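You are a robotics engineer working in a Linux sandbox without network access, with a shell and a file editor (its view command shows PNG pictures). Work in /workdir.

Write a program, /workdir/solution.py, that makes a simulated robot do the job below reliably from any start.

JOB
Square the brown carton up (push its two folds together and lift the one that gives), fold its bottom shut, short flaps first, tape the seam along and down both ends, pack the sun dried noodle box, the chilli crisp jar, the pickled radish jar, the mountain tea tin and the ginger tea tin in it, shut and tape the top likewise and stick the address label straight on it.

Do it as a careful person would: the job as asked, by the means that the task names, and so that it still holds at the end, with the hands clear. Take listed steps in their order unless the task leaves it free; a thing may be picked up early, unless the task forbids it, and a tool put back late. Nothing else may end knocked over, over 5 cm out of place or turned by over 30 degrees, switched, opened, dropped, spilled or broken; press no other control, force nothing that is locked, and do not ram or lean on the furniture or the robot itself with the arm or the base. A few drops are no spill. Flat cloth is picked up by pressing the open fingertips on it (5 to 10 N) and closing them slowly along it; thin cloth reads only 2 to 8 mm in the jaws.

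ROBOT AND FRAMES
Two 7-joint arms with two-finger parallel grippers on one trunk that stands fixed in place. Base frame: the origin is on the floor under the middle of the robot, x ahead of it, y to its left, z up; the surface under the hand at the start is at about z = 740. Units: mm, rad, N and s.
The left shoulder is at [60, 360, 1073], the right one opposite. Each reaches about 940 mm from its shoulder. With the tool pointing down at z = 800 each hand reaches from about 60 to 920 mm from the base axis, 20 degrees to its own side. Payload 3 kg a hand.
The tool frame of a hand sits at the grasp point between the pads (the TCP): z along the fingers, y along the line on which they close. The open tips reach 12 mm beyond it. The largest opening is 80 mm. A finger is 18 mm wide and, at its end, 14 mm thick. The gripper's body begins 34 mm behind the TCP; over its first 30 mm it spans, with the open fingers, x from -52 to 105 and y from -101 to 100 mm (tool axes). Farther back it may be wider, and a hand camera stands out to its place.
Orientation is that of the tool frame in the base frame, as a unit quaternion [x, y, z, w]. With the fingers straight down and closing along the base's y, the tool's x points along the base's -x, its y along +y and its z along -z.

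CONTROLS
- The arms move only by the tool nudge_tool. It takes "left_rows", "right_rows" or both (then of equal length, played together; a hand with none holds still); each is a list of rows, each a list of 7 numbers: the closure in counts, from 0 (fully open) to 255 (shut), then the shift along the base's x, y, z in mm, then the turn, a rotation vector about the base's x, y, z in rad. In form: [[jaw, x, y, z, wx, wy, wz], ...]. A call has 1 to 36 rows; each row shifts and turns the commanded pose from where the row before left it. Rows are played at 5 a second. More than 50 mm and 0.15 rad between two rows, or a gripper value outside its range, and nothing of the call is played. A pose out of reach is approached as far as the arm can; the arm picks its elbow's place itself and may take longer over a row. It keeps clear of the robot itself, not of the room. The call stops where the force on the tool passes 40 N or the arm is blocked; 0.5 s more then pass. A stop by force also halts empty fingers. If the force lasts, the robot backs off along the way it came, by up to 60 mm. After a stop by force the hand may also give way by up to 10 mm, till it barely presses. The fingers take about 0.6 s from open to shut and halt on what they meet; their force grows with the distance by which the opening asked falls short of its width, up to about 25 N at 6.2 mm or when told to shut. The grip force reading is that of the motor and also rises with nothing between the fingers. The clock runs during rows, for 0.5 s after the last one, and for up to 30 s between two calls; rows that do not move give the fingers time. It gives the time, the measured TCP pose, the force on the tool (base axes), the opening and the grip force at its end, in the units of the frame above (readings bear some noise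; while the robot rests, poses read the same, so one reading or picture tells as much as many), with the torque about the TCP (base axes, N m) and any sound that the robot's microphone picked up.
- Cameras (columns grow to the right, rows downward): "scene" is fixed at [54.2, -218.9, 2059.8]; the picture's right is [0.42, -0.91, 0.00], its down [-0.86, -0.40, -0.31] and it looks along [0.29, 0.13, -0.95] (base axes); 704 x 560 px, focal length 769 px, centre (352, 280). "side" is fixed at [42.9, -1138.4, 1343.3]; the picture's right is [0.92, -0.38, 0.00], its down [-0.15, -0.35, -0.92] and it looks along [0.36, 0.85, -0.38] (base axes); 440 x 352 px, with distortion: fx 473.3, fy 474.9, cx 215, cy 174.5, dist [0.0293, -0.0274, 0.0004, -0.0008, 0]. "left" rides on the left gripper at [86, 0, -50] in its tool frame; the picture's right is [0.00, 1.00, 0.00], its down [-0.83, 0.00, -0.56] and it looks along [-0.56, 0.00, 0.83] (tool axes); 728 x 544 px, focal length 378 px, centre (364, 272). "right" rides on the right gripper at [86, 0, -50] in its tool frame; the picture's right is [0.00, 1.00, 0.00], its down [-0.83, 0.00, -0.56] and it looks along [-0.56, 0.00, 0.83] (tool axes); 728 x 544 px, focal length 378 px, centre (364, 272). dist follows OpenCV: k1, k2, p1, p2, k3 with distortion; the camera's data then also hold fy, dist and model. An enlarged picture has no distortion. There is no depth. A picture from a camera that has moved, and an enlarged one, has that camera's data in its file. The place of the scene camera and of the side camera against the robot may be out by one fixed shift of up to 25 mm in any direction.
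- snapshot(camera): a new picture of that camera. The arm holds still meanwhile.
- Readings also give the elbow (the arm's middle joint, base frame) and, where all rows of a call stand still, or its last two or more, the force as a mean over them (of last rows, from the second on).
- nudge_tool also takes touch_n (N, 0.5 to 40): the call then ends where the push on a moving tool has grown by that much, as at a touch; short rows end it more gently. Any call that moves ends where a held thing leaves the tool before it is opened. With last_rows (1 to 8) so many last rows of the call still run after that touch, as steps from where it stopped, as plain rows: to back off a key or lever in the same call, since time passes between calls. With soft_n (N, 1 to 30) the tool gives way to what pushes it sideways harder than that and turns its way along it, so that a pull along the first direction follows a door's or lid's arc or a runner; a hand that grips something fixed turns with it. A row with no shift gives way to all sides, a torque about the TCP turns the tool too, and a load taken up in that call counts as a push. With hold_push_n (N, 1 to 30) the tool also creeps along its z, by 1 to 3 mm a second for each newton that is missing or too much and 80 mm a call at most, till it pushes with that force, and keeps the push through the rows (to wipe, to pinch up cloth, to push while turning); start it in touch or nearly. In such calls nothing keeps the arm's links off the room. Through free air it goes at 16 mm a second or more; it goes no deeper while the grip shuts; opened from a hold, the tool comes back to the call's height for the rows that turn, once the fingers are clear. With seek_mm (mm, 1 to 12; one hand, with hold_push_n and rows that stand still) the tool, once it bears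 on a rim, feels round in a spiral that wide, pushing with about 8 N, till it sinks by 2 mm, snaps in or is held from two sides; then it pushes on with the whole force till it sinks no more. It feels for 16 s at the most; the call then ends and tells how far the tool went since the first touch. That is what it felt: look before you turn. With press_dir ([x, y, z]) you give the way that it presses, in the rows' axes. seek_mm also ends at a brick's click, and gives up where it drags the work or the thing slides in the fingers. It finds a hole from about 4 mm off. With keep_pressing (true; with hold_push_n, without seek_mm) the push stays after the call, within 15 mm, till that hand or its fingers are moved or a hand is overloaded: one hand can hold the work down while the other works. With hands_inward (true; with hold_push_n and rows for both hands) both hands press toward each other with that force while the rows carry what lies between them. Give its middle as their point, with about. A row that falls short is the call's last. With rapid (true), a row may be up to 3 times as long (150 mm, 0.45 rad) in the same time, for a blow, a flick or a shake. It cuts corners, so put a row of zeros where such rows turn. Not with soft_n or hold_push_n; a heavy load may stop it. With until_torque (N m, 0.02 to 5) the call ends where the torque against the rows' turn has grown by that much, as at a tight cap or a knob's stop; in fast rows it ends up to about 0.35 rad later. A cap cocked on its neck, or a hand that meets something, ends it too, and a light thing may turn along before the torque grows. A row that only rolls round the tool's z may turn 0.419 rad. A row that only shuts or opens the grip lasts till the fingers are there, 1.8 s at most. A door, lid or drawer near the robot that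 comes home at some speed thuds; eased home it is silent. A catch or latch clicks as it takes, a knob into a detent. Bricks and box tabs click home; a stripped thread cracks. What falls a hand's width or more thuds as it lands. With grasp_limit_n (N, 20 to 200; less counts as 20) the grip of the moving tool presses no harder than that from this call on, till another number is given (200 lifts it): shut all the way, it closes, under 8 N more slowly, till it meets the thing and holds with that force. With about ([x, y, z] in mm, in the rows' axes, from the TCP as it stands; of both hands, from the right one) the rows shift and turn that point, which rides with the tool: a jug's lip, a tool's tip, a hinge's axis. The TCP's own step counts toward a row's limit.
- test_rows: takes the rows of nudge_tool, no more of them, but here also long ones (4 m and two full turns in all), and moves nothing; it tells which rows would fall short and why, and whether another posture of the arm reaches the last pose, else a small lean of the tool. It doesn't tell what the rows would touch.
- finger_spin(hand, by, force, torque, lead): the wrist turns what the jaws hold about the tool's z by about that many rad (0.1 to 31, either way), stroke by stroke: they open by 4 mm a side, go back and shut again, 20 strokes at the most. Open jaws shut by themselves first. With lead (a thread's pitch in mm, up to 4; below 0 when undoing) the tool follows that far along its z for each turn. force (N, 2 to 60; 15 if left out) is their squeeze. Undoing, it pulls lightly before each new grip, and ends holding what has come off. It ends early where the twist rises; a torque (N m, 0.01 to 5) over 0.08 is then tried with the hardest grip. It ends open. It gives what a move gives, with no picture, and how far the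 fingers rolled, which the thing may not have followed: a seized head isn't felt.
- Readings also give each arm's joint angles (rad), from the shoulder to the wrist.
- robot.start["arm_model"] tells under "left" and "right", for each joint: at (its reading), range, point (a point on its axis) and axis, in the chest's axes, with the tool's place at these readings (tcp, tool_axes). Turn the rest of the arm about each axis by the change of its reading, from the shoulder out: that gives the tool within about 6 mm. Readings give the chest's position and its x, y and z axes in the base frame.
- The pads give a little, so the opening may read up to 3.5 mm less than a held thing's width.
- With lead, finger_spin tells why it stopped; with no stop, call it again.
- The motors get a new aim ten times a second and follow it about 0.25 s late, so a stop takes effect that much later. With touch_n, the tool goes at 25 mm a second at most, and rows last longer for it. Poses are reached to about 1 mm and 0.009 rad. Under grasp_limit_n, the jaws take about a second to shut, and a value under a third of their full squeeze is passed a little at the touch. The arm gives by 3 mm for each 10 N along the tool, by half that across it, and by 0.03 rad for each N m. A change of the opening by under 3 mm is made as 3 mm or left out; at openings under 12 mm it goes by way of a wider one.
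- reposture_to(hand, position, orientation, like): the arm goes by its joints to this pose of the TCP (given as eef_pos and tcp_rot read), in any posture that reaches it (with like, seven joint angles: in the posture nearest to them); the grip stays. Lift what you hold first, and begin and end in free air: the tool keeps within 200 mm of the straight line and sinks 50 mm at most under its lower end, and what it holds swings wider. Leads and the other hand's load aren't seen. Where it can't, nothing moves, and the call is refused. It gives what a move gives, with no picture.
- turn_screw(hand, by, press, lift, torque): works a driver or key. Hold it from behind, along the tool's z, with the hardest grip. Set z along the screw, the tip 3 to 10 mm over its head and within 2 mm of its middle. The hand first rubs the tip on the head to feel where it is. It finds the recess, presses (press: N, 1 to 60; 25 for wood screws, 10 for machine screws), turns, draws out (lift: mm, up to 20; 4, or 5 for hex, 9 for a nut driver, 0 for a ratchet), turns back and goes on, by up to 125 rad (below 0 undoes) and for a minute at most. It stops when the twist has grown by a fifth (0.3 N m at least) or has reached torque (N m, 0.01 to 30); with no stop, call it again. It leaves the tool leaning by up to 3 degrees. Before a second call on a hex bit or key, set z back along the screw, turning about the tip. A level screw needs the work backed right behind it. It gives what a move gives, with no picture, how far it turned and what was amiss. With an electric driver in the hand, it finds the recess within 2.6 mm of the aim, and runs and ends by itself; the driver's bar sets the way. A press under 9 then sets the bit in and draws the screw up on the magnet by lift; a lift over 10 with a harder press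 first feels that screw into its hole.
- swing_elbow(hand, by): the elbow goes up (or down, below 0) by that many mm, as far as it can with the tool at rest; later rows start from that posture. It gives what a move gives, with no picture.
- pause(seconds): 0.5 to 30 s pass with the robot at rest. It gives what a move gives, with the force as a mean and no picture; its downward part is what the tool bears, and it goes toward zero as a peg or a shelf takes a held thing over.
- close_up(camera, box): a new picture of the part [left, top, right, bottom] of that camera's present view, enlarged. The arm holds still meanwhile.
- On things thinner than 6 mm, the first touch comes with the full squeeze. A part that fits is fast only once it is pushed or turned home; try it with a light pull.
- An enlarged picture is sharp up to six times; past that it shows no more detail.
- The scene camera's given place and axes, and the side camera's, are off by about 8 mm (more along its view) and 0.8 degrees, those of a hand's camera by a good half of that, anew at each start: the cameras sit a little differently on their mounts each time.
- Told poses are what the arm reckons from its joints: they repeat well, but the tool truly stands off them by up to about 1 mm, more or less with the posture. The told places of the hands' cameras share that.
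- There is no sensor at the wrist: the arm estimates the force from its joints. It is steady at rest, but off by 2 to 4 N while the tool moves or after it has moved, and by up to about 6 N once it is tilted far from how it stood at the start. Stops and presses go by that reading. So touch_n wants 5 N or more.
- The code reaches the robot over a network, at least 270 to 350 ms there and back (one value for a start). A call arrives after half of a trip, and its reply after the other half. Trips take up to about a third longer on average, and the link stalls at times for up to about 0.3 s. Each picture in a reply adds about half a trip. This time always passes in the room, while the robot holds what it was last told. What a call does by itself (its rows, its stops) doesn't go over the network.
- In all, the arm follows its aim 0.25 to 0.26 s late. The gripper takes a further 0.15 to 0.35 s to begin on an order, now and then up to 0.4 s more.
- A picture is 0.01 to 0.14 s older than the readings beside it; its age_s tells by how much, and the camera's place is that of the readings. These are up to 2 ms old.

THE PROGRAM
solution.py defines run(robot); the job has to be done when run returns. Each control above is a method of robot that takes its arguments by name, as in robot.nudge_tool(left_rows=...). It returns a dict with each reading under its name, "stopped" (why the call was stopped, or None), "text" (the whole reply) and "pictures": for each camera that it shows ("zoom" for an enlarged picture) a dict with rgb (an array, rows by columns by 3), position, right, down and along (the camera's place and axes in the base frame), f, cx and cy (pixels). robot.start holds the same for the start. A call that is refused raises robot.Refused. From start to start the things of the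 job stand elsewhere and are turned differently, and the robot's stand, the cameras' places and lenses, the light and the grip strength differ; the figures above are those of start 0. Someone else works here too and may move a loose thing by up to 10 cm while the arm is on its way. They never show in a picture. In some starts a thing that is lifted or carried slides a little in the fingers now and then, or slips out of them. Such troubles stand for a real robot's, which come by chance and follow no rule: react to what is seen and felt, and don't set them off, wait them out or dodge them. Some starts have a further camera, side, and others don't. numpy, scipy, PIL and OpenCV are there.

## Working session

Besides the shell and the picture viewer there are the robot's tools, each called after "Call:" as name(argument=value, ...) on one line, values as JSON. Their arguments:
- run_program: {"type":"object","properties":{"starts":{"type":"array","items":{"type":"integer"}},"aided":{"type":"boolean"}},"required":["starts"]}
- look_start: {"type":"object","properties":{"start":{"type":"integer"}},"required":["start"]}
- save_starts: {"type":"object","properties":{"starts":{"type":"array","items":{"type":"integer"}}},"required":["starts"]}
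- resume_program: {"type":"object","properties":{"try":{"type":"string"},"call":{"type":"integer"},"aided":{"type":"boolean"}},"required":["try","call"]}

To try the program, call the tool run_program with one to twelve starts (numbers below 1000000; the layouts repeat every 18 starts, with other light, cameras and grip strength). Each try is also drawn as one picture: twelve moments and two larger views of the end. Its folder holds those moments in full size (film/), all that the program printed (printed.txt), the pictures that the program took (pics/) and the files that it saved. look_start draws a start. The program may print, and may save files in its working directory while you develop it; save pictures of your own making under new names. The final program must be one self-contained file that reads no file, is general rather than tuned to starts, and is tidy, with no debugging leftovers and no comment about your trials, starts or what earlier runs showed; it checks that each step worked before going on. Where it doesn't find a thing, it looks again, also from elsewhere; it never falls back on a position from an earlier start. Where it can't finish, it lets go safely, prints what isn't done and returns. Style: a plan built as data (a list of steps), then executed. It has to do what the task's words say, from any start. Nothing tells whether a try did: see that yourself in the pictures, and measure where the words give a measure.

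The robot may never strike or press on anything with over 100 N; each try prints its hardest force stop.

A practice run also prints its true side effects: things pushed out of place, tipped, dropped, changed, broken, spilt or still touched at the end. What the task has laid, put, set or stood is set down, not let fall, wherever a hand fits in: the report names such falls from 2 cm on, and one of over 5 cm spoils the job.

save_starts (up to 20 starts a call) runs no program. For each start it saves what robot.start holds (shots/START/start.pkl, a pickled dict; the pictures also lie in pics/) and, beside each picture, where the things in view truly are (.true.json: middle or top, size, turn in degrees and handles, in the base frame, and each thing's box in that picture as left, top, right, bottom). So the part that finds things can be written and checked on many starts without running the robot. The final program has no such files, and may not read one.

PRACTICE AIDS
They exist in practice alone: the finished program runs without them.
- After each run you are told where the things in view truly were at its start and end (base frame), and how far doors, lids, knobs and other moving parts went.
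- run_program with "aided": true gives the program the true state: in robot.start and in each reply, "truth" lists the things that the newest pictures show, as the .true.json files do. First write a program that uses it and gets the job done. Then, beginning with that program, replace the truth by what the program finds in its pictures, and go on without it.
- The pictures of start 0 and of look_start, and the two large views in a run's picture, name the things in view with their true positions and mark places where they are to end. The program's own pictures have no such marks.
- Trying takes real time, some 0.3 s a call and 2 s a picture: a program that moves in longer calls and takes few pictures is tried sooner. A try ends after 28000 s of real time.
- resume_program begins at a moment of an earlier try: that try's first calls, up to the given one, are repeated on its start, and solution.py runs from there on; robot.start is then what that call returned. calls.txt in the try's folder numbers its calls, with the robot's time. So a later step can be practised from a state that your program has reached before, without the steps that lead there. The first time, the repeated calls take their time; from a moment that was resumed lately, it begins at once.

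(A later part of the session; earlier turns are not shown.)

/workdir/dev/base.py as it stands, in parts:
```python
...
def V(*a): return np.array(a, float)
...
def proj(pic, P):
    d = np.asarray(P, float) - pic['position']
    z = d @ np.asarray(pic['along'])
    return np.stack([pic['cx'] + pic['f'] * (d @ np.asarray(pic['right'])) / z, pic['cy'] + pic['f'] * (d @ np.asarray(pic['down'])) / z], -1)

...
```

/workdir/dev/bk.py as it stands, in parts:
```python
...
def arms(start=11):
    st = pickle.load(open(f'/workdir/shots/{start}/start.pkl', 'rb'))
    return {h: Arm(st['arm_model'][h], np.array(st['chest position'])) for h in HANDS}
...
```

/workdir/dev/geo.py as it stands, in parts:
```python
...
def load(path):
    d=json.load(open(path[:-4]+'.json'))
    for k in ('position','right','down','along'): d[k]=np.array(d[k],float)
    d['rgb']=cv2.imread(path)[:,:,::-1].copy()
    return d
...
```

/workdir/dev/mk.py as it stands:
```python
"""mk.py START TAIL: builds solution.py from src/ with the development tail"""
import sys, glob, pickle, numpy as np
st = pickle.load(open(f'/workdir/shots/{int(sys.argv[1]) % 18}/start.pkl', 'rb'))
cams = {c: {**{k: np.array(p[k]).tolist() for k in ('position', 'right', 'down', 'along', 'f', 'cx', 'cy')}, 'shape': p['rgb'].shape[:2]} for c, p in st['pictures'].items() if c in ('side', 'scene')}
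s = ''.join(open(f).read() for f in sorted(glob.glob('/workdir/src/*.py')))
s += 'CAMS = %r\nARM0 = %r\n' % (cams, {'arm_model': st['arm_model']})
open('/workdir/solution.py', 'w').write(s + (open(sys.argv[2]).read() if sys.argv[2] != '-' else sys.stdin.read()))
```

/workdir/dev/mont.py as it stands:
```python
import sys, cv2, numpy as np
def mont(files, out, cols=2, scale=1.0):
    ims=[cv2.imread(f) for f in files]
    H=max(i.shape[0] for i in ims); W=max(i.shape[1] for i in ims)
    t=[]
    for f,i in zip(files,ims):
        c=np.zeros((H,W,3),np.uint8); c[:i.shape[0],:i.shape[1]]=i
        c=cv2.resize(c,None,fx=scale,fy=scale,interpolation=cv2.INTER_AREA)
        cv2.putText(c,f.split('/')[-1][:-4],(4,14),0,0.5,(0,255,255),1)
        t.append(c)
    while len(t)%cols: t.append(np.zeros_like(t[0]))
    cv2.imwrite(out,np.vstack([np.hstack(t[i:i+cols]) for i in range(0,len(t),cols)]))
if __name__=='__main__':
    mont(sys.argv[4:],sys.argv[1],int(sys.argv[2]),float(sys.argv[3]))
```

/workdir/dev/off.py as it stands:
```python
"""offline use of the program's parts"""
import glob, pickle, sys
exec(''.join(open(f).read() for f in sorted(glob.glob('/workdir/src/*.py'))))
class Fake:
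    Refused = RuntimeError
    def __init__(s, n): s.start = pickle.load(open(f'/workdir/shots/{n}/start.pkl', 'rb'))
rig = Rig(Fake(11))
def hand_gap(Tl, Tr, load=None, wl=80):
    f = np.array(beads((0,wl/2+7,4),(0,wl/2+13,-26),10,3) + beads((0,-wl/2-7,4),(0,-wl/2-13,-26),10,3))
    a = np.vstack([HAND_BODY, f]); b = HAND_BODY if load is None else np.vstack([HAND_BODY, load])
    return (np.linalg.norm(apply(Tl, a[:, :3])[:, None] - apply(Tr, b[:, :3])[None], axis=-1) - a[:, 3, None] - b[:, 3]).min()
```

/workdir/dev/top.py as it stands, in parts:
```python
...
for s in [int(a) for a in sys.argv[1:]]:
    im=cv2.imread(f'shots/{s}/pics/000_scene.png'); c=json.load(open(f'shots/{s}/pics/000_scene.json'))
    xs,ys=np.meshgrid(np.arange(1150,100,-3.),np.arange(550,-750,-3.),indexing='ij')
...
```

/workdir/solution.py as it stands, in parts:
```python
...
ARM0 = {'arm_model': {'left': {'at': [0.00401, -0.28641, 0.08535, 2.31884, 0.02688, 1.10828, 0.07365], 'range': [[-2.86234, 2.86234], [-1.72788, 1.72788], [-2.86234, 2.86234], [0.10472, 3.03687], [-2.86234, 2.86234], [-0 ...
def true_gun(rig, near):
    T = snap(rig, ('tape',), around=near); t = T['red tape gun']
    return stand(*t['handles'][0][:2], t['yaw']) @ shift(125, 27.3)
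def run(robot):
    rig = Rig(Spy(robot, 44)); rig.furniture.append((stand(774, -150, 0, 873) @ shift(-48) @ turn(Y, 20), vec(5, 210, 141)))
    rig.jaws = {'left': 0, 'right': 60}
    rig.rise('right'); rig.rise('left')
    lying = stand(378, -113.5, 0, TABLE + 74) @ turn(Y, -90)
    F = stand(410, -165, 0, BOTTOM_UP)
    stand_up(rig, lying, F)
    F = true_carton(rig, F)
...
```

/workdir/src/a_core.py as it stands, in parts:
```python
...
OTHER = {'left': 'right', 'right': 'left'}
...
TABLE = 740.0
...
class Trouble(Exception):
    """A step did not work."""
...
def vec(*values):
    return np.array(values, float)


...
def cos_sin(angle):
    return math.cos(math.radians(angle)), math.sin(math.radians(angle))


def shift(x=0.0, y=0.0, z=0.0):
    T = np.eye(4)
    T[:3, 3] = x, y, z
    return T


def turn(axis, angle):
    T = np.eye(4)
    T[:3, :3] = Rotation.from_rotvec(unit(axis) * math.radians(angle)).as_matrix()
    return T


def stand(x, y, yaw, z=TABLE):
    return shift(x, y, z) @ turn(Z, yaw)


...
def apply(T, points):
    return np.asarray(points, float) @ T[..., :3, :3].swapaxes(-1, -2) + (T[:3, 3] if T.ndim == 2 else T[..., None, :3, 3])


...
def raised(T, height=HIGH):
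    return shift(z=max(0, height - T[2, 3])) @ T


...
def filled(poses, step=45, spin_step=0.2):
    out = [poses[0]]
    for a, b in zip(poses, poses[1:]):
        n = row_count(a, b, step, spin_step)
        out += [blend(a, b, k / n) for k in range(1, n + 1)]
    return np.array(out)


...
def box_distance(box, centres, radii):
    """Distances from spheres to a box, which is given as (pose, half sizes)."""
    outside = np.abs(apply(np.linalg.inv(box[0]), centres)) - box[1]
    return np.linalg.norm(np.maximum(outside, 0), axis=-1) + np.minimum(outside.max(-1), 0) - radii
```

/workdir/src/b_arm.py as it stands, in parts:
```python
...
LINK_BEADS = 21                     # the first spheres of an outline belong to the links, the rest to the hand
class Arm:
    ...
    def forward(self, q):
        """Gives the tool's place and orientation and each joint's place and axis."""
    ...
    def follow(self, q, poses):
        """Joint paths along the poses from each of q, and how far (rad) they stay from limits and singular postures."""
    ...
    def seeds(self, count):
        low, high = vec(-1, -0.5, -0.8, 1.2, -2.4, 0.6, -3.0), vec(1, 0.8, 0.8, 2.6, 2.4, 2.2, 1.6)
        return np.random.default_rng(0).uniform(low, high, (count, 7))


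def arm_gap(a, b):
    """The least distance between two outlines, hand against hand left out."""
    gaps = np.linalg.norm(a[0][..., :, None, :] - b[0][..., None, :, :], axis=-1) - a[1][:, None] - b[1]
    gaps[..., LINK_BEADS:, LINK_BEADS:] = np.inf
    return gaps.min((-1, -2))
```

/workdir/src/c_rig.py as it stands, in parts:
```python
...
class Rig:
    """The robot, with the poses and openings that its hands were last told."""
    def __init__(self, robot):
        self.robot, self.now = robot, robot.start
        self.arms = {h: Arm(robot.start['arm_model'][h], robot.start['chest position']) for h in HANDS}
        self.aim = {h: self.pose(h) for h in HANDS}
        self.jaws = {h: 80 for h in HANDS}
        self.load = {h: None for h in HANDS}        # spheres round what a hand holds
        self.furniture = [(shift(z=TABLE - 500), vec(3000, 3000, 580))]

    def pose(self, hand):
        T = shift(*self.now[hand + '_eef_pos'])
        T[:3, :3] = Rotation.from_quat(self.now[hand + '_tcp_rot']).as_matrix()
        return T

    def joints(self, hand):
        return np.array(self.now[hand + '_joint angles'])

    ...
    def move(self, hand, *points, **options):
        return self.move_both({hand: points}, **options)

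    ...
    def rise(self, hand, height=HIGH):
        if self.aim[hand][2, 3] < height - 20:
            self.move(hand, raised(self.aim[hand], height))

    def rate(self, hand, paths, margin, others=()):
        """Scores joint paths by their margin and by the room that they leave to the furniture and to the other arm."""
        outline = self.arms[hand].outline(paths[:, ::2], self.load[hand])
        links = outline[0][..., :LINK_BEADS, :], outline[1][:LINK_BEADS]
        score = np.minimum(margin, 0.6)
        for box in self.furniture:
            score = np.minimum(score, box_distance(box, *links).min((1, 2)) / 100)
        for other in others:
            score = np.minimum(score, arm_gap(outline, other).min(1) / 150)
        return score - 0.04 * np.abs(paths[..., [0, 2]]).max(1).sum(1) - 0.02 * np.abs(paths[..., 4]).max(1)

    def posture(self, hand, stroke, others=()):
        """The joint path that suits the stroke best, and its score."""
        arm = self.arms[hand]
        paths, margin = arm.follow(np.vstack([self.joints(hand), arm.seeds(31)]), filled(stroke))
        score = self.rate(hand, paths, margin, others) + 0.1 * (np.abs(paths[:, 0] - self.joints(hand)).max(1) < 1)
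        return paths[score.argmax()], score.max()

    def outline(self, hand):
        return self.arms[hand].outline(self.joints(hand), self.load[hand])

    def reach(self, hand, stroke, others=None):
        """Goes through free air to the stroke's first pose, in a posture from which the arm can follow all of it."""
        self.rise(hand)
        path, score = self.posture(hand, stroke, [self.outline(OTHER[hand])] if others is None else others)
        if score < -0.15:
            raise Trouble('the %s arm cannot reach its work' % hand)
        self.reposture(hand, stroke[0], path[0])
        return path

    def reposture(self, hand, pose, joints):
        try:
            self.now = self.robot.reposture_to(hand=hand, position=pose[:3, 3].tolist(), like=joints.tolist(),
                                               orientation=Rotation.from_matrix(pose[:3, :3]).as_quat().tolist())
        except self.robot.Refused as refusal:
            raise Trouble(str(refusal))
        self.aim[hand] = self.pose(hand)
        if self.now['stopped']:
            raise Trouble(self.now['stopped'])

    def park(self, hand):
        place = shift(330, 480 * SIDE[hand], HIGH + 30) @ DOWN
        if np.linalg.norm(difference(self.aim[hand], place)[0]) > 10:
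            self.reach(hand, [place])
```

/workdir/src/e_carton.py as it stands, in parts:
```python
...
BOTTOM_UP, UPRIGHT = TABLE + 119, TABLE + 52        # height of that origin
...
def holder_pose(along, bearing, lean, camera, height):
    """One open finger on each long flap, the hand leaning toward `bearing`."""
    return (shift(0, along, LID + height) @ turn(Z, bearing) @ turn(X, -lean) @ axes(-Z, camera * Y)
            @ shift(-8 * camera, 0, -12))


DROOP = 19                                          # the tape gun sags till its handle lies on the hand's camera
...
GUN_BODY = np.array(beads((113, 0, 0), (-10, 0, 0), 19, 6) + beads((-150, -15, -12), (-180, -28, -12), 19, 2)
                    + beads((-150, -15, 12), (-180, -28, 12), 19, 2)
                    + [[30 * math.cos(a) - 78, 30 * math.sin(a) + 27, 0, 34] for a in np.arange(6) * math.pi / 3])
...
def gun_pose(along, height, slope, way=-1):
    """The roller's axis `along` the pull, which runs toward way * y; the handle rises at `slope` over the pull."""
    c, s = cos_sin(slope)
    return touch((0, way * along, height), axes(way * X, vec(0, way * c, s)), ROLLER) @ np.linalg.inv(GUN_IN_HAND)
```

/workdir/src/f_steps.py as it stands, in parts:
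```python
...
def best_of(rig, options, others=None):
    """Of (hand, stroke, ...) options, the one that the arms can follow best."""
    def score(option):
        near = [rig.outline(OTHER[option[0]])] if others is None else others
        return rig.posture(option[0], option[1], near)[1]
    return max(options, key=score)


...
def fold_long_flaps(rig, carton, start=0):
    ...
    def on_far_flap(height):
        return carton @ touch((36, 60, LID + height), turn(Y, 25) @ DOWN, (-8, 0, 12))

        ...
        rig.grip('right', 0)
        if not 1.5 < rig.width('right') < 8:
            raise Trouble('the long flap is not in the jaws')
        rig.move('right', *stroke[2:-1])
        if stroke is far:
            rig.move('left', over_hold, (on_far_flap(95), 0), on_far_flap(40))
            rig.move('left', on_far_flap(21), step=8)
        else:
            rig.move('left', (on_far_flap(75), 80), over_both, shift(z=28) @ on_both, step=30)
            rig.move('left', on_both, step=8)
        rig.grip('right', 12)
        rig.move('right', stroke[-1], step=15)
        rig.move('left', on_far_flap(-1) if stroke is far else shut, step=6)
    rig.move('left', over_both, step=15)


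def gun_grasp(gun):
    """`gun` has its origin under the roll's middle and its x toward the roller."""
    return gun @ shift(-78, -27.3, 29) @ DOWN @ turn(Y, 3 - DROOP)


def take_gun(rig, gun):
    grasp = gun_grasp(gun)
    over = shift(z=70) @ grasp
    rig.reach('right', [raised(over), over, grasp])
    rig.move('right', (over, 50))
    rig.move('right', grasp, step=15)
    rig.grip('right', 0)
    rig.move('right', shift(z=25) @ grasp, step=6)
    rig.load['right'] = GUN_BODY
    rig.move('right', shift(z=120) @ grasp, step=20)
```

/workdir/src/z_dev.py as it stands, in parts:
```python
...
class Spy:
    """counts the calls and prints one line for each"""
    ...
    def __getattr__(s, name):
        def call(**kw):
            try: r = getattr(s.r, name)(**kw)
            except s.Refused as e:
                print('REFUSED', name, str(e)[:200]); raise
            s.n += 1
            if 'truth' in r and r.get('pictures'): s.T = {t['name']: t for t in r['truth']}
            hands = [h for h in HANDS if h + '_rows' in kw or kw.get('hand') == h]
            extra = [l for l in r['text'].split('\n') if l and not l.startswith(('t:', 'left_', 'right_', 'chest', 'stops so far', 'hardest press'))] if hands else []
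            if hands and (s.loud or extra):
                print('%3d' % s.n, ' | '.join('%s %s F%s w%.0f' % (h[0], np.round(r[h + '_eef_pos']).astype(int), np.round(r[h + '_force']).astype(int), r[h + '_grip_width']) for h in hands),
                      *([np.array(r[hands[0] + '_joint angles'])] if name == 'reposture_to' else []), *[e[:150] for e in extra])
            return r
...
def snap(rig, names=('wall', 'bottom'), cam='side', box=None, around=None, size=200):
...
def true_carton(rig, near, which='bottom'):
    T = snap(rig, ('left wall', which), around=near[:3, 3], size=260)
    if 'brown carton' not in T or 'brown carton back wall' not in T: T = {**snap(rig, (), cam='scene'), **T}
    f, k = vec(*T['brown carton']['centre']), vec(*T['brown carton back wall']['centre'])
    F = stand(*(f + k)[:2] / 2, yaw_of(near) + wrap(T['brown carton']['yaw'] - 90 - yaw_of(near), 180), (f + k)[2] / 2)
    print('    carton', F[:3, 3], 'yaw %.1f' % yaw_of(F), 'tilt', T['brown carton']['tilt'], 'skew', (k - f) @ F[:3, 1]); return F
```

View /workdir/runs/050_start11/film.png

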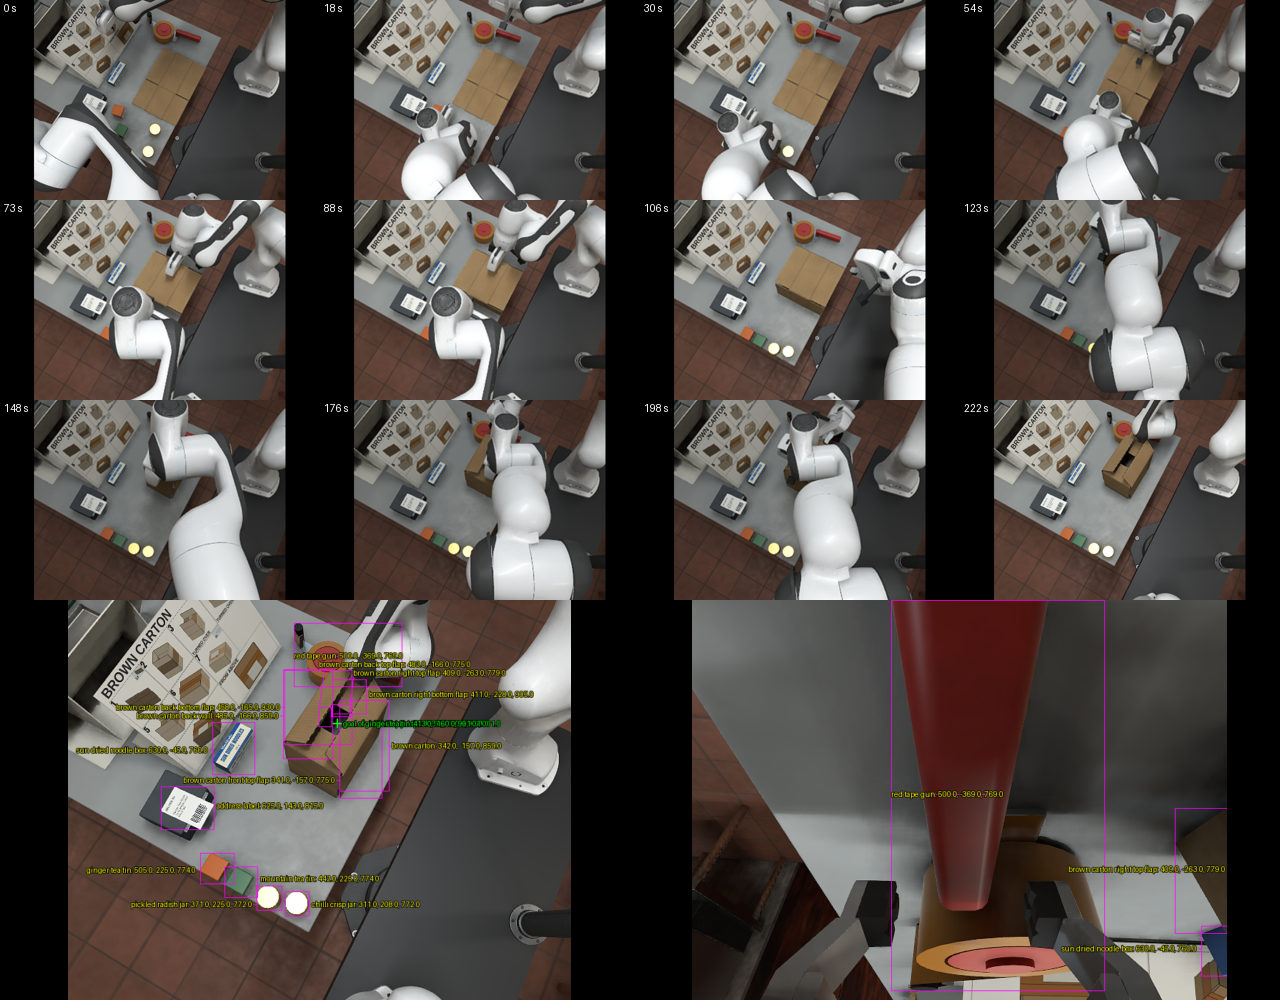

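```bash
cd /workdir; python3 - <<'E'
import re
s=open('src/z_dev.py').read()
s=s.replace("not l.startswith(('t:', 'left_', 'right_', 'chest', 'stops so far', 'hardest press'))","not l.startswith(('t:', 'left_', 'right_', 'chest', 'stops so far', 'hardest press', 'left joints', 'right joints'))")
s=s.replace("    print('    carton', F[:3, 3]","    rig.things['carton'] = (F, vec(76, 106, 119))\n    print('    carton', F[:3, 3]")
open('src/z_dev.py','w').write(s)
s=open('src/c_rig.py').read()
s=s.replace("self.furniture = [(shift(z=TABLE - 500), vec(3000, 3000, 580))]","self.things = {'table': (shift(z=TABLE - 500), vec(3000, 3000, 560))}      # boxes that the arms avoid")
s=s.replace("for box in self.furniture:","for box in self.things.values():").replace("to the furniture and","to the things and")
open('src/c_rig.py','w').write(s)
s=open('src/f_steps.py').read()
s=s.replace("(on_far_flap(75), 80)","(on_far_flap(75), 50)")
s=s.replace("""def gun_grasp(gun):""","""def gun_grasp(gun, lean=0):""").replace("turn(Y, 3 - DROOP)","turn(Y, -lean)")
open('src/f_steps.py','w').write(s)
E
cat > /tmp/h6.py <<'E'
exec(open('/workdir/dev/off.py').read())
gun=stand(409,-398,7)@shift(125,27.3)
for cy in (-166,-140,-110):
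 for lean in (16,8,0,-10,-20):
  rig.things['carton']=(stand(412,cy,0,BOTTOM_UP),vec(76,106,100))
  g=gun_grasp(gun,lean); p,s=rig.posture('right',[raised(g),g]); O=rig.arms['right'].outline(p[-1]); d=box_distance(rig.things['carton'],*O)
  print(cy,lean,round(s,2),p[0],p[-1],d[:21].min().round(),d[21:].min().round())
E
python3 /tmp/h6.py
```

```text
-166 16 -0.01 [-0.1 -0.6  0.   2.7  0.1  0.8 -0.3] [ 0.1  0.4  0.   2.5  2.2  0.  -2.3] 7.0 22.0
-166 8 0.03 [-0.5 -0.6  0.4  2.6  0.3  1.  -0.4] [-0.2  0.4  0.   2.7 -0.5 -0.1  0.2] 26.0 21.0
-166 0 0.18 [-0.7 -0.6  0.5  2.5  0.3  1.2 -0.5] [-0.7  0.4  0.4  2.6 -0.8  0.2  0.4] 43.0 20.0
-166 -10 0.31 [-0.7 -0.4  0.6  2.4  0.2  1.3 -0.4] [-0.7  0.4  0.5  2.6 -0.6  0.5  0.2] 28.0 18.0
-166 -20 0.28 [-0.8 -0.3  0.7  2.3  0.1  1.5 -0.3] [-0.7  0.5  0.6  2.4 -0.5  0.7  0.2] 25.0 17.0
-140 16 -0.01 [-0.1 -0.6  0.   2.7  0.1  0.8 -0.3] [ 0.1  0.4  0.   2.5  2.2  0.  -2.3] 32.0 48.0
-140 8 0.06 [-0.2 -0.6  0.1  2.6  0.1  1.  -0.3] [-0.2  0.3  0.1  2.8  0.2 -0.1 -0.4] 2.0 47.0
-140 0 0.18 [-0.7 -0.6  0.5  2.5  0.3  1.2 -0.5] [-0.7  0.4  0.4  2.6 -0.8  0.2  0.4] 69.0 46.0
-140 -10 0.44 [-0.7 -0.4  0.6  2.4  0.2  1.3 -0.4] [-0.7  0.4  0.5  2.6 -0.6  0.5  0.2] 52.0 44.0
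-140 -20 0.51 [-0.8 -0.3  0.7  2.3  0.1  1.5 -0.3] [-0.7  0.5  0.6  2.4 -0.5  0.7  0.2] 48.0 43.0
-110 16 0.01 [-0.6 -0.7  0.5  2.7  0.5  0.9 -0.6] [-0.7  0.5  0.8  2.7  0.8 -0.4 -1.1] 18.0 78.0
-110 8 0.07 [ 0.1 -0.6 -0.2  2.6 -0.1  1.  -0.1] [-0.1  0.4  0.2  2.7  0.9 -0.1 -0.9] 14.0 77.0
-110 0 0.18 [-0.7 -0.6  0.5  2.5  0.3  1.2 -0.5] [-0.7  0.4  0.4  2.6 -0.8  0.2  0.4] 99.0 76.0
-110 -10 0.44 [-0.7 -0.4  0.6  2.4  0.2  1.3 -0.4] [-0.7  0.4  0.5  2.6 -0.6  0.5  0.2] 81.0 74.0
-110 -20 0.61 [-0.3 -0.3  0.3  2.3 -0.   1.5 -0.2] [-0.3  0.4  0.2  2.5 -0.3  0.7  0. ] 57.0 73.0
```

```bash
cd /workdir; python3 - <<'E'
s=open('src/f_steps.py').read()
s=s.replace("""    grasp = gun_grasp(gun)
    over = shift(z=70) @ grasp
    rig.reach('right', [raised(over), over, grasp])
""","""    grasps = [gun_grasp(gun, lean) for lean in (16, 8, 0, -8)]
    grasp = best_of(rig, [('right', [raised(g), g]) for g in grasps])[1][1]
    over = shift(z=70) @ grasp
    rig.reach('right', [raised(over), over, grasp])
""").replace("""    rig.move('right', shift(z=25) @ grasp, step=6)
    rig.load['right'] = GUN_BODY
    rig.move('right', shift(z=120) @ grasp, step=20)""","""    rig.move('right', shift(z=100) @ grasp, step=8)
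    rig.load['right'] = GUN_BODY""")
open('src/f_steps.py','w').write(s)
s=open('src/z_dev.py').read()
s+='''def true_gun(rig, near):
    T = snap(rig, ('tape',), around=near); t = T['red tape gun']
    return stand(*t['handles'][0][:2], t['yaw']) @ shift(125, 27.3)
def in_hand(rig):
    T = rig.robot.T
    if 'red tape gun' in T: print('    in hand', apply(np.linalg.inv(rig.pose('right')), [T['red tape gun']['centre'], T['red tape gun']['handles'][0]]).ravel(), rig.now['right_ft_torque'])
def begin(robot, n, left, right, leaflet=(774, -150, 0)):
    rig = Rig(Spy(robot, n)); rig.things['leaflet'] = (stand(*leaflet, 873) @ shift(-48) @ turn(Y, 20), vec(5, 210, 141)); rig.jaws = {'left': left, 'right': right}
    return rig
'''
open('src/z_dev.py','w').write(s)
E
cat > /tmp/t.py <<'E'
def run(robot):
    rig = begin(robot, 100, 80, 12)
    F = true_carton(rig, stand(410, -165, 0, BOTTOM_UP))
    take_gun(rig, stand(409, -398, 7) @ shift(125, 27.3))
    G = lambda *a: F @ gun_pose(*a)
    def look(size=260, dy=0): snap(rig, ('front bottom', 'back bottom', 'tape'), around=F[:3, 3] + vec(0, dy, 70), size=size); in_hand(rig); print('    ', rig.robot.T.get('brown carton', {}).get('centre'))
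    stroke = [G(-150, 110, 95), G(-150, 2, 95), G(-110, 2, 95), G(-110, 52, 95), G(-104, 62, 105), G(104, 62, 60), G(112, 52, 35), G(112, 0, 35), G(112, 0, 65)]
    path = rig.reach('right', stroke)
    rig.move('right', stroke[1], step=25); look()
    O = rig.arms['right'].outline(path[:10:2], GUN_BODY)
    H = lambda h: F @ holder_pose(-70, 45, 35, 1, h)
    rig.reach('left', [H(170), H(-2)], [(c, O[1]) for c in O[0]])
    rig.move('left', (H(60), 70)); rig.move('left', H(-2), step=6); look()
    rig.move('right', G(-120, 2, 95), step=15); rig.move('right', G(-98, 2, 95), step=3)
    rig.move('right', G(-102, 10, 95), G(-102, 36, 95), G(-114, 48, 95), step=4)
    rig.move('right', *[G(-104 - 12 * cos_sin(a)[0], 52 + 12 * cos_sin(a)[1], 95 + a / 9) for a in (0, 30, 60, 90)], G(-98, 60, 105), G(-88, 60, 105), step=4); look()
    rig.move('left', H(30), step=10); look()
    rig.move('left', H(170)); rig.park('left')
    rig.move('right', G(0, 60, 82), step=8); look()
    rig.move('right', G(98, 60, 60), step=8); look()
    rig.move('right', G(98, 72, 60), step=4); look(160, -100)
E
python3 dev/mk.py 11 /tmp/t.py
```

```text
(no output)
```

Call:
resume_program(try="050_start11", call=100, aided=true)

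```text
start 11: the program crashed; ended at 235 s after 10 calls; force stops 0; side effects: gp gun is still touched; picture: runs/051_start11/film.png
truly, at the start (base frame, mm): brown carton middle [378.0, -52.0, 742.0], turned -90.0 degrees; sun dried noodle box middle [630.0, -45.0, 760.0], turned -90.0 degrees; brown carton inside top [336.0, -52.0, 813.0], turned -90.0 degrees; chilli crisp jar middle [311.0, 208.0, 772.0], turned -33.0 degrees; pickled radish jar middle [332.0, 110.0, 772.0], turned 99.0 degrees; mountain tea tin middle [460.0, 184.0, 774.0], turned -88.0 degrees; ginger tea tin middle [518.0, 116.0, 774.0], turned -79.0 degrees; address label middle [625.0, 143.0, 815.0], turned -86.0 degrees; carton leaflet middle [774.0, -150.0, 873.0], turned -90.0 degrees; brown carton back top flap middle [462.0, -192.0, 751.0], turned to 0.0 degrees (shut 90.0, open 0.0); red tape gun middle [500.0, -369.0, 769.0], turned 7.0 degrees; brown carton right top flap middle [458.0, -222.0, 744.0], turned to -0.0 degrees (shut 90.0, open 0.0); brown carton front top flap middle [461.0, -52.0, 742.0], turned to 0.0 degrees (shut 90.0, open 0.0); brown carton left top flap middle [457.0, -22.0, 748.0], turned to 0.0 degrees (shut 90.0, open 0.0); brown carton back wall middle [378.0, -192.0, 751.0], turned to 178.0 degrees (shut 90.0, open 0.0); brown carton right wall middle [378.0, -222.0, 744.0], turned to 2.0 degrees (shut 90.0, open 0.0)
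truly, at the end (base frame, mm): brown carton middle [346.0, -166.0, 859.0], turned -89.0 degrees; sun dried noodle box middle [630.0, -45.0, 760.0], turned -90.0 degrees; brown carton inside top [418.0, -165.0, 901.0], turned -89.0 degrees; chilli crisp jar middle [311.0, 208.0, 772.0], turned -33.0 degrees; pickled radish jar middle [371.0, 225.0, 772.0], turned 99.0 degrees; mountain tea tin middle [442.0, 225.0, 774.0], turned -90.0 degrees; ginger tea tin middle [505.0, 225.0, 774.0], turned -90.0 degrees; address label middle [625.0, 143.0, 815.0], turned -86.0 degrees; red tape gun middle [411.0, 46.0, 993.0], turned -107.0 degrees; brown carton left bottom flap middle [416.0, -101.0, 905.0], turned to 87.2 degrees (shut 90.0, open 0.0); brown carton left wall middle [416.0, -65.0, 859.0], turned to 88.4 degrees (shut 90.0, open 0.0); brown carton front bottom flap middle [367.0, -166.0, 936.0], turned to 35.5 degrees (shut 90.0, open 0.0); brown carton back bottom flap middle [463.0, -168.0, 931.0], turned to 48.9 degrees (shut 90.0, open 0.0); brown carton left top flap middle [416.0, -65.0, 779.0], turned to -0.0 degrees (shut 90.0, open 0.0); brown carton back wall middle [490.0, -167.0, 859.0], turned to 91.6 degrees (shut 90.0, open 0.0); brown carton right bottom flap middle [420.0, -233.0, 905.0], turned to 87.9 degrees (shut 90.0, open 0.0)
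truly, parts that move: brown carton back top flap turns from 90 (shut) to 0 (open) degrees: 0 at the start, 0 to 6.6 on the way, 1.5 at the end; brown carton right top flap turns from 90 (shut) to 0 (open) degrees: -0 at the start, -0 to -0 on the way, 0 at the end; brown carton front top flap turns from 90 (shut) to 0 (open) degrees: 0 at the start, -0.3 to 1.4 on the way, -0.2 at the end; brown carton left top flap turns from 90 (shut) to 0 (open) degrees: 0 at the start, 0 to 0 on the way, -0 at the end; brown carton back wall turns from 90 (shut) to 0 (open) degrees: 178 at the start, 90.4 to 178 on the way, 91.6 at the end; brown carton right wall turns from 90 (shut) to 0 (open) degrees: 2 at the start, 2 to 89.6 on the way, 88.4 at the end; brown carton right bottom flap turns from 90 (shut) to 0 (open) degrees: 0 at the start, 0 to 113.8 on the way, 87.9 at the end; brown carton back bottom flap turns from 90 (shut) to 0 (open) degrees: 0.1 at the start, -2 to 85.4 on the way, 48.9 at the end
101 SNAP back b 49; front b 36; left b 87; left wall 88; right b 88
    carton [ 418.  -166.5  859. ] yaw 1.0 tilt 90 skew -3.512994222125217
102 r [ 456 -392 1090] F[0 1 0] w12 [-0.7 -0.5  0.6  2.4  0.2  1.3 -0.4]
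103 r [ 455 -392  839] F[1 0 1] w50
104 r [ 456 -393  770] F[1 0 0] w50
105 r [ 455 -393  770] F[2 0 0] w22
106 r [ 455 -393  870] F[ 2 -1 -5] w22
107 r [ 454 -393 1090] F[ 0  0 -4] w22
108 r [ 414   34 1152] F[ 3  1 -2] w22 [0.5 0.6 0.2 1.3 0.7 2.3 0.9]
109 r [ 414   33 1043] F[ 1  1 -1] w22
110 SNAP back b 49; front b 36; red tape gun [411.0, 46.0, 992.0] y-107.0 t92
    in hand [-45.7  17.4  18.6  42.2  -0.4 -14.2] [0.19, -0.18, 0.16]
     [346.0, -166.0, 859.0]
Traceback (most recent call last):
  File "solution.py", line 527, in run
    rig.reach('left', [H(170), H(-2)], [(c, O[1]) for c in O[0]])
    ~~~~~~~~~^^^^^^^^^^^^^^^^^^^^^^^^^^^^^^^^^^^^^^^^^^^^^^^^^^^^
  File "solution.py", line 283, in reach
    raise Trouble('the %s arm cannot reach its work' % hand)
<run_path>.Trouble: the left arm cannot reach its work
```

```bash
cd /workdir; cat > /tmp/h7.py <<'E'
exec(open('/workdir/dev/off.py').read())
F=stand(418,-166,1,BOTTOM_UP); rig.things['carton']=(F,vec(76,106,60))
first=[gun_pose(-150,110,95),gun_pose(-150,2,95),gun_pose(-110,2,95),gun_pose(-110,52,95),gun_pose(-104,62,105),gun_pose(-85,62,105)]
for q0 in ([0.5,0.6,0.2,1.3,0.7,2.3,0.9],[-0.2,0.8,0.9,1.6,0.3,2.,1.],[1,.8,-.6,1.4,1.1,2.2,.6]):
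  path,m=rig.arms['right'].follow(np.array([q0]),filled([F@p for p in first])); print(q0,m,path[0,-1], rig.arms['right'].forward(path[0,-1])[2][3])
  O=rig.arms['right'].outline(path[0,3::2],GUN_BODY); out=[]
  for be in (0,30,45,60,120,135,150,180):
    for lean in (0,15,30,45):
     for cam in (1,-1):
      H=holder_pose(-70,be,lean,cam,-2); g=min(hand_gap(H,T,GUN_BODY) for T in filled(first[1:]))
      if g>20:
        p,s=rig.posture('left',[F@holder_pose(-70,be,lean,cam,60),F@H],[(c,O[1]) for c in O[0]]); L=rig.arms['left'].outline(p[-1]); out.append((round(s,2),round(g),be,lean,cam,p[-1],min(arm_gap(L,(c,O[1])) for c in O[0]).round()))
  for o in sorted(out,key=lambda o:-o[0])[:6]: print('  ',*o)
E
time python3 /tmp/h7.py
```

```text
[0.5, 0.6, 0.2, 1.3, 0.7, 2.3, 0.9] [0.8] [0.5 0.6 0.1 1.4 0.6 2.3 0.9] [ 270.1 -243.7 1294.4]
   0.24 42 45 45 1 [-0.9 -1.2  1.9  1.9  1.9  0.5 -0.8] 93.0
   0.21 39 30 45 1 [-1.1 -0.9  2.1  1.9  2.   0.4 -1.3] 58.0
   0.1 42 60 45 1 [-0.9 -1.2  2.   1.9  1.4  0.3 -0.2] 90.0
   0.08 62 45 30 1 [-1.  -1.3  1.8  1.9  1.6  0.8 -0.5] 63.0
   0.01 46 30 45 -1 [ 0.5  0.7  0.8  1.9  1.2 -0.4  1.8] 58.0
   0.01 42 45 45 -1 [ 1.4  0.7 -0.3  1.7  2.  -0.2  1.6] 62.0
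[-0.2, 0.8, 0.9, 1.6, 0.3, 2.0, 1.0] [0.8] [-0.1  0.8  0.9  1.4  0.3  2.1  1.2] [ 320.  -318.1 1266.1]
   0.27 42 45 45 1 [-0.9 -1.2  1.9  1.9  1.9  0.5 -0.8] 93.0
   0.21 39 30 45 1 [-1.1 -0.9  2.1  1.9  2.   0.4 -1.3] 58.0
   0.19 62 45 30 1 [-1.  -1.3  1.8  1.9  1.6  0.8 -0.5] 63.0
   0.14 37 30 30 1 [-1.  -1.2  1.8  1.9  1.7  0.9 -0.9] 52.0
   0.11 42 60 45 1 [ 1.2  0.5 -0.2  1.9 -1.4  0.3  1.9] 44.0
   0.1 42 60 45 -1 [ 1.1  0.5 -0.1  1.9 -1.5  0.3 -1.3] 44.0
[1, 0.8, -0.6, 1.4, 1.1, 2.2, 0.6] [0.6] [ 1.   0.7 -0.7  1.3  0.8  2.5  0.6] [ 232.2 -173.  1278.1]
   0.05 39 30 45 1 [ 0.9  0.5  0.3  2.1  0.5 -0.3 -0.6] 18.0
   0.05 42 45 45 1 [-0.9 -1.2  1.9  1.9  1.9  0.5 -0.8] 82.0
   -0.0 62 45 30 1 [-1.1 -0.8  2.1  1.9  1.2  0.4 -0.4] 24.0
   0.0 42 60 45 1 [-0.8 -1.5  1.8  1.9  1.7  0.6 -0.2] 75.0
   -0.01 46 30 45 -1 [-1.1 -0.9  2.1  1.9  2.   0.4  1.8] 31.0
   -0.02 37 30 30 1 [-1.  -1.2  1.8  1.9  1.7  0.9 -0.9] 52.0
real	0m8.308s
user	0m6.629s
sys	0m1.097s
```

```bash
cd /workdir; python3 dev/mont.py pics/m.png 2 1.0 runs/051_start11/pics/*zoom.png runs/051_start11/film/11*.png
```

```text
(no output)
```

View /workdir/pics/m.png

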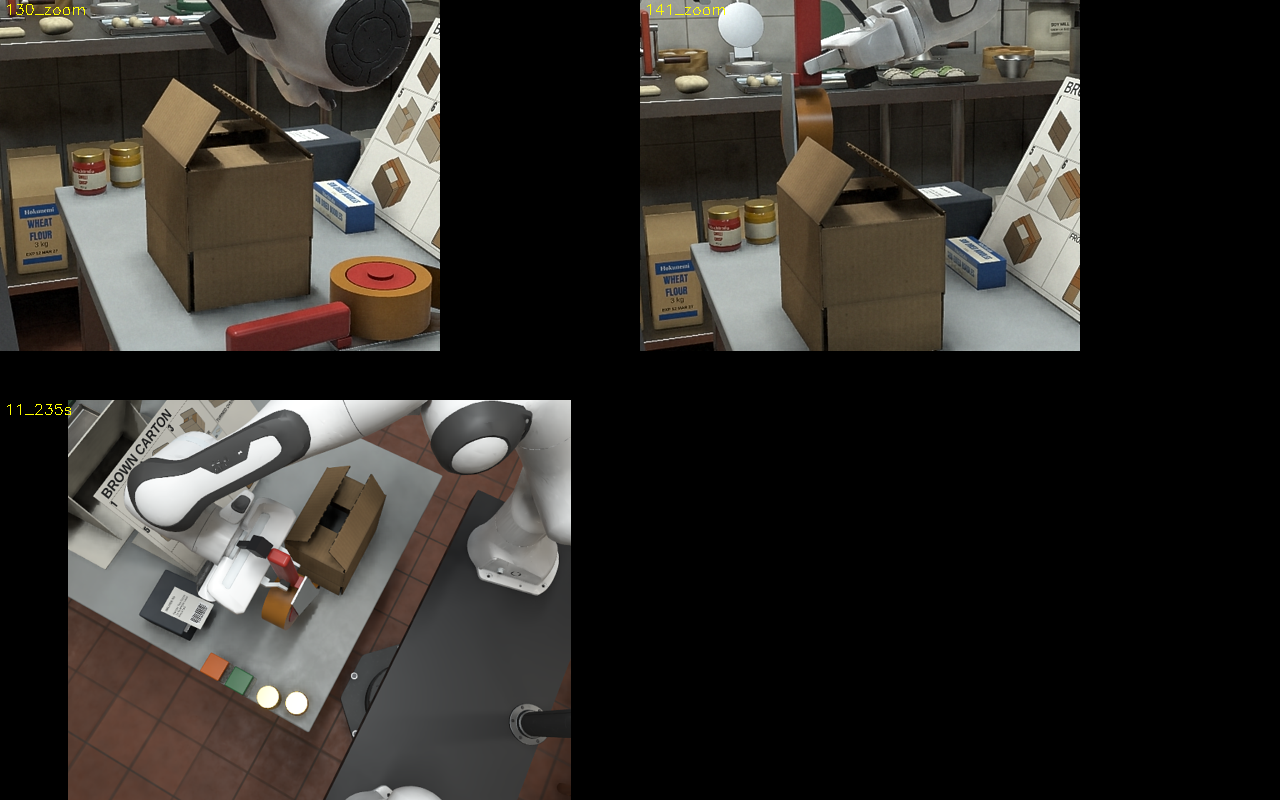

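```bash
cd /workdir; python3 - <<'E'
s=open('src/c_rig.py').read()
a=s.index("    def rate(self"); b=s.index("    def reposture(self")
s=s[:a]+'''    def outline(self, hand):
        return self.arms[hand].outline(self.joints(hand), self.load[hand])

    def room(self, hand, paths, others, whole=False):
        """The room that joint paths leave to the things and to other outlines; for the hand itself only if `whole`."""
        centres, radii = self.arms[hand].outline(paths, self.load[hand])
        part = slice(None if whole else LINK_BEADS)
        gaps = [box_distance(box, centres[..., part, :], radii[part]).min((1, 2)) / 100 for box in self.things.values()]
        return np.min(gaps + [arm_gap((centres, radii), other, whole).min(1) / 150 for other in others], 0)

    def posture(self, hand, stroke, others=(), from_here=False):
        """The joint path that suits the stroke best, and its score: over 0 it is feasible, at 0.6 it is easy."""
        arm, here = self.arms[hand], self.joints(hand)
        paths, margin = arm.follow(np.vstack([here, arm.seeds(47)]), filled(stroke))
        score = np.minimum(np.minimum(margin, 0.6), self.room(hand, paths[:, ::2], others))
        if from_here:
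            lead = np.linspace(here, paths[:, 0], 12, axis=1)
            score = np.minimum(score, self.room(hand, lead[:, 1:], [self.outline(OTHER[hand])], True) + 0.1)
        twist = 0.04 * np.abs(paths[..., [0, 2]]).max(1).sum(1) + 0.02 * np.abs(paths[..., 4]).max(1)
        best = np.argmax(score - twist - 0.02 * from_here * np.abs(paths[:, 0] - here).max(1))
        return paths[best], score[best]

    def reach(self, hand, stroke, others=None):
        """Goes through free air to the stroke's first pose, in a posture from which the arm can follow all of it."""
        self.rise(hand)
        path, score = self.posture(hand, stroke, [self.outline(OTHER[hand])] if others is None else others, True)
        if score < -0.05:
            raise Trouble('the %s arm cannot reach its work' % hand)
        self.reposture(hand, stroke[0], path[0])
        return path

'''+s[b:]
open('src/c_rig.py','w').write(s)
s=open('src/b_arm.py').read()
s=s.replace('''def arm_gap(a, b):
    """The least distance between two outlines, hand against hand left out."""''','''def arm_gap(a, b, whole):
    """The least distance between two outlines; hand against hand counts only if `whole`."""''').replace("    gaps[..., LINK_BEADS:, LINK_BEADS:] = np.inf","    if not whole:\n        gaps[..., LINK_BEADS:, LINK_BEADS:] = np.inf")
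open('src/b_arm.py','w').write(s)
s=open('src/z_dev.py').read()
s+='''_posture = Rig.posture
def posture(self, hand, stroke, others=(), from_here=False):
    r = _posture(self, hand, stroke, others, from_here)
    if from_here and r[1] < 0.45: print('    score', hand, round(r[1], 2), r[0][0], r[0][-1])
    return r
Rig.posture = posture
'''
open('src/z_dev.py','w').write(s)
E
cat > /tmp/t.py <<'E'
def run(robot):
    rig = begin(robot, 107, 80, 0); rig.load['right'] = GUN_BODY
    F = true_carton(rig, stand(410, -165, 0, BOTTOM_UP)); rig.things['carton'] = (F, vec(76, 106, 70))
    G = lambda *a: F @ gun_pose(*a)
    def look(size=260, dy=0): snap(rig, ('front bottom', 'back bottom'), around=F[:3, 3] + vec(0, dy, 70), size=size); in_hand(rig); print('    ', rig.robot.T.get('brown carton', {}).get('centre'))
    stroke = [G(-150, 110, 95), G(-150, 2, 95), G(-110, 2, 95), G(-110, 52, 95), G(-104, 62, 105), G(104, 62, 60), G(112, 52, 35), G(112, 0, 35), G(112, 0, 65)]
    path, _ = rig.posture('right', stroke)
    O = rig.arms['right'].outline(path[3:10:2], GUN_BODY); O = [(c, O[1]) for c in O[0]]
    H = lambda h: F @ holder_pose(-70, 45, 45, 1, h)
    wait = shift(-130, 60, 40) @ H(75)
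    left = rig.reach('left', [wait, H(75), H(-2)], O)
    rig.reach('right', stroke, [rig.arms['left'].outline(left[0])])
    rig.move('right', stroke[1], step=25)
    rig.move('left', (H(75), 70), H(60)); rig.move('left', H(-2), step=6); look()
    rig.move('right', G(-120, 2, 95), step=15); rig.move('right', G(-98, 2, 95), step=3)
    rig.move('right', G(-102, 10, 95), G(-102, 36, 95), G(-114, 48, 95), step=4)
    rig.move('right', *[G(-104 - 12 * cos_sin(a)[0], 52 + 12 * cos_sin(a)[1], 95 + a / 9) for a in (0, 30, 60, 90)], G(-98, 60, 105), G(-88, 60, 105), step=4); look()
    rig.move('left', H(30), step=10); look()
    rig.move('left', H(75), wait)
    rig.move('right', G(0, 60, 82), step=8); look()
    rig.move('right', G(98, 60, 60), step=8); look()
    rig.move('right', G(98, 72, 60), step=4); look(160, -100)
E
python3 dev/mk.py 11 /tmp/t.py
```

```text
(no output)
```

Call:
resume_program(try="051_start11", call=107, aided=true)

```text
start 11: the program crashed; ended at 231 s after 2 calls; force stops 0; side effects: gp gun is still touched; picture: runs/052_start11/film.png
truly, at the start (base frame, mm): brown carton middle [378.0, -52.0, 742.0], turned -90.0 degrees; sun dried noodle box middle [630.0, -45.0, 760.0], turned -90.0 degrees; brown carton inside top [336.0, -52.0, 813.0], turned -90.0 degrees; chilli crisp jar middle [311.0, 208.0, 772.0], turned -33.0 degrees; pickled radish jar middle [332.0, 110.0, 772.0], turned 99.0 degrees; mountain tea tin middle [460.0, 184.0, 774.0], turned -88.0 degrees; ginger tea tin middle [518.0, 116.0, 774.0], turned -79.0 degrees; address label middle [625.0, 143.0, 815.0], turned -86.0 degrees; carton leaflet middle [774.0, -150.0, 873.0], turned -90.0 degrees; brown carton back top flap middle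 [462.0, -192.0, 751.0], turned to 0.0 degrees (shut 90.0, open 0.0); red tape gun middle [500.0, -369.0, 769.0], turned 7.0 degrees; brown carton right top flap middle [458.0, -222.0, 744.0], turned to -0.0 degrees (shut 90.0, open 0.0); brown carton front top flap middle [461.0, -52.0, 742.0], turned to 0.0 degrees (shut 90.0, open 0.0); brown carton left top flap middle [457.0, -22.0, 748.0], turned to 0.0 degrees (shut 90.0, open 0.0); brown carton back wall middle [378.0, -192.0, 751.0], turned to 178.0 degrees (shut 90.0, open 0.0); brown carton right wall middle [378.0, -222.0, 744.0], turned to 2.0 degrees (shut 90.0, open 0.0)
truly, at the end (base frame, mm): brown carton middle [346.0, -166.0, 859.0], turned -89.0 degrees; sun dried noodle box middle [630.0, -45.0, 760.0], turned -90.0 degrees; brown carton inside top [418.0, -165.0, 901.0], turned -89.0 degrees; chilli crisp jar middle [311.0, 208.0, 772.0], turned -33.0 degrees; pickled radish jar middle [371.0, 225.0, 772.0], turned 99.0 degrees; mountain tea tin middle [442.0, 225.0, 774.0], turned -90.0 degrees; ginger tea tin middle [505.0, 225.0, 774.0], turned -90.0 degrees; address label middle [625.0, 143.0, 815.0], turned -86.0 degrees; red tape gun middle [494.0, -370.0, 1065.0], turned 7.0 degrees; brown carton right bottom flap middle [420.0, -233.0, 905.0], turned to 87.9 degrees (shut 90.0, open 0.0); brown carton right wall middle [420.0, -269.0, 859.0], turned to 88.4 degrees (shut 90.0, open 0.0); brown carton back bottom flap middle [463.0, -168.0, 931.0], turned to 48.9 degrees (shut 90.0, open 0.0); brown carton front bottom flap middle [367.0, -166.0, 936.0], turned to 35.5 degrees (shut 90.0, open 0.0); brown carton back wall middle [490.0, -167.0, 859.0], turned to 91.6 degrees (shut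 90.0, open 0.0); brown carton right top flap middle [420.0, -269.0, 779.0], turned to 0.0 degrees (shut 90.0, open 0.0); brown carton left bottom flap middle [416.0, -101.0, 905.0], turned to 87.2 degrees (shut 90.0, open 0.0)
truly, parts that move: brown carton back top flap turns from 90 (shut) to 0 (open) degrees: 0 at the start, 0 to 0 on the way, 0 at the end; brown carton right top flap turns from 90 (shut) to 0 (open) degrees: -0 at the start, -0 to -0 on the way, 0 at the end; brown carton front top flap turns from 90 (shut) to 0 (open) degrees: 0 at the start, -0.2 to 0 on the way, -0.2 at the end; brown carton left top flap turns from 90 (shut) to 0 (open) degrees: 0 at the start, 0 to 0 on the way, 0 at the end; brown carton back wall turns from 90 (shut) to 0 (open) degrees: 178 at the start, 91.6 to 178 on the way, 91.6 at the end; brown carton right wall turns from 90 (shut) to 0 (open) degrees: 2 at the start, 2 to 88.4 on the way, 88.4 at the end; brown carton right bottom flap turns from 90 (shut) to 0 (open) degrees: 87.9 at the start, 87.9 to 87.9 on the way, 87.9 at the end; brown carton front bottom flap turns from 90 (shut) to 0 (open) degrees: 35.5 at the start, 35.5 to 35.5 on the way, 35.5 at the end
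108 SNAP back b 49; front b 36; left b 87; right b 88
    carton [ 418.  -166.5  859. ] yaw 1.0 tilt 90 skew -3.512994222125217
    score left 0.25 [-0.4 -1.4  1.5  2.3  1.7  0.8 -0.5] [-0.9 -1.4  1.8  1.9  2.   0.7 -0.7]
REFUSED reposture_to it found no way there; nothing moved
Traceback (most recent call last):
  File "solution.py", line 291, in reposture
    self.now = self.robot.reposture_to(hand=hand, position=pose[:3, 3].tolist(), like=joints.tolist(),
               ~~~~~~~~~~~~~~~~~~~~~~~^^^^^^^^^^^^^^^^^^^^^^^^^^^^^^^^^^^^^^^^^^^^^^^^^^^^^^^^^^^^^^^^
  File "solution.py", line 474, in call
    try: r = getattr(s.r, name)(**kw)
             ~~~~~~~~~~~~~~~~~~^^^^^^
Refused: it found no way there; nothing moved

During handling of the above exception, another exception occurred:

Traceback (most recent call last):
  File "solution.py", line 534, in run
    left = rig.reach('left', [wait, H(75), H(-2)], O)
  File "solution.py", line 286, in reach
    self.reposture(hand, stroke[0], path[0])
    ~~~~~~~~~~~~~~^^^^^^^^^^^^^^^^^^^^^^^^^^
  File "solution.py", line 294, in reposture
    raise Trouble(str(refusal))
<run_path>.Trouble: it found no way there; nothing moved
```

```bash
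cd /workdir; python3 - <<'E'
import json,cv2,numpy as np,sys
sys.path.insert(0,'dev')
from base import *
tiles=[]
for s in (0,2,11,14,16,17):
    im=cv2.imread(f'shots/{s}/pics/000_scene.png'); c=json.load(open(f'shots/{s}/pics/000_scene.json'))
    for x in (-200,-100,0,100,200):
        for y in (-360,-100,0,100,360):
            u=proj(c,V(x,y,740)).astype(int); cv2.circle(im,tuple(map(int,u)),2,(0,255,255),-1)
            if y==0: cv2.putText(im,str(x),tuple(map(int,u)),0,.5,(0,255,255))
    tiles.append(cv2.resize(im,None,fx=.62,fy=.62,interpolation=cv2.INTER_AREA))
H=max(t.shape[0] for t in tiles); W=max(t.shape[1] for t in tiles)
tiles=[cv2.copyMakeBorder(t,0,H-t.shape[0],0,W-t.shape[1],0) for t in tiles]
cv2.imwrite('pics/m.png',np.vstack([np.hstack(tiles[:3]),np.hstack(tiles[3:])]))
E
```

```text
(no output)
```

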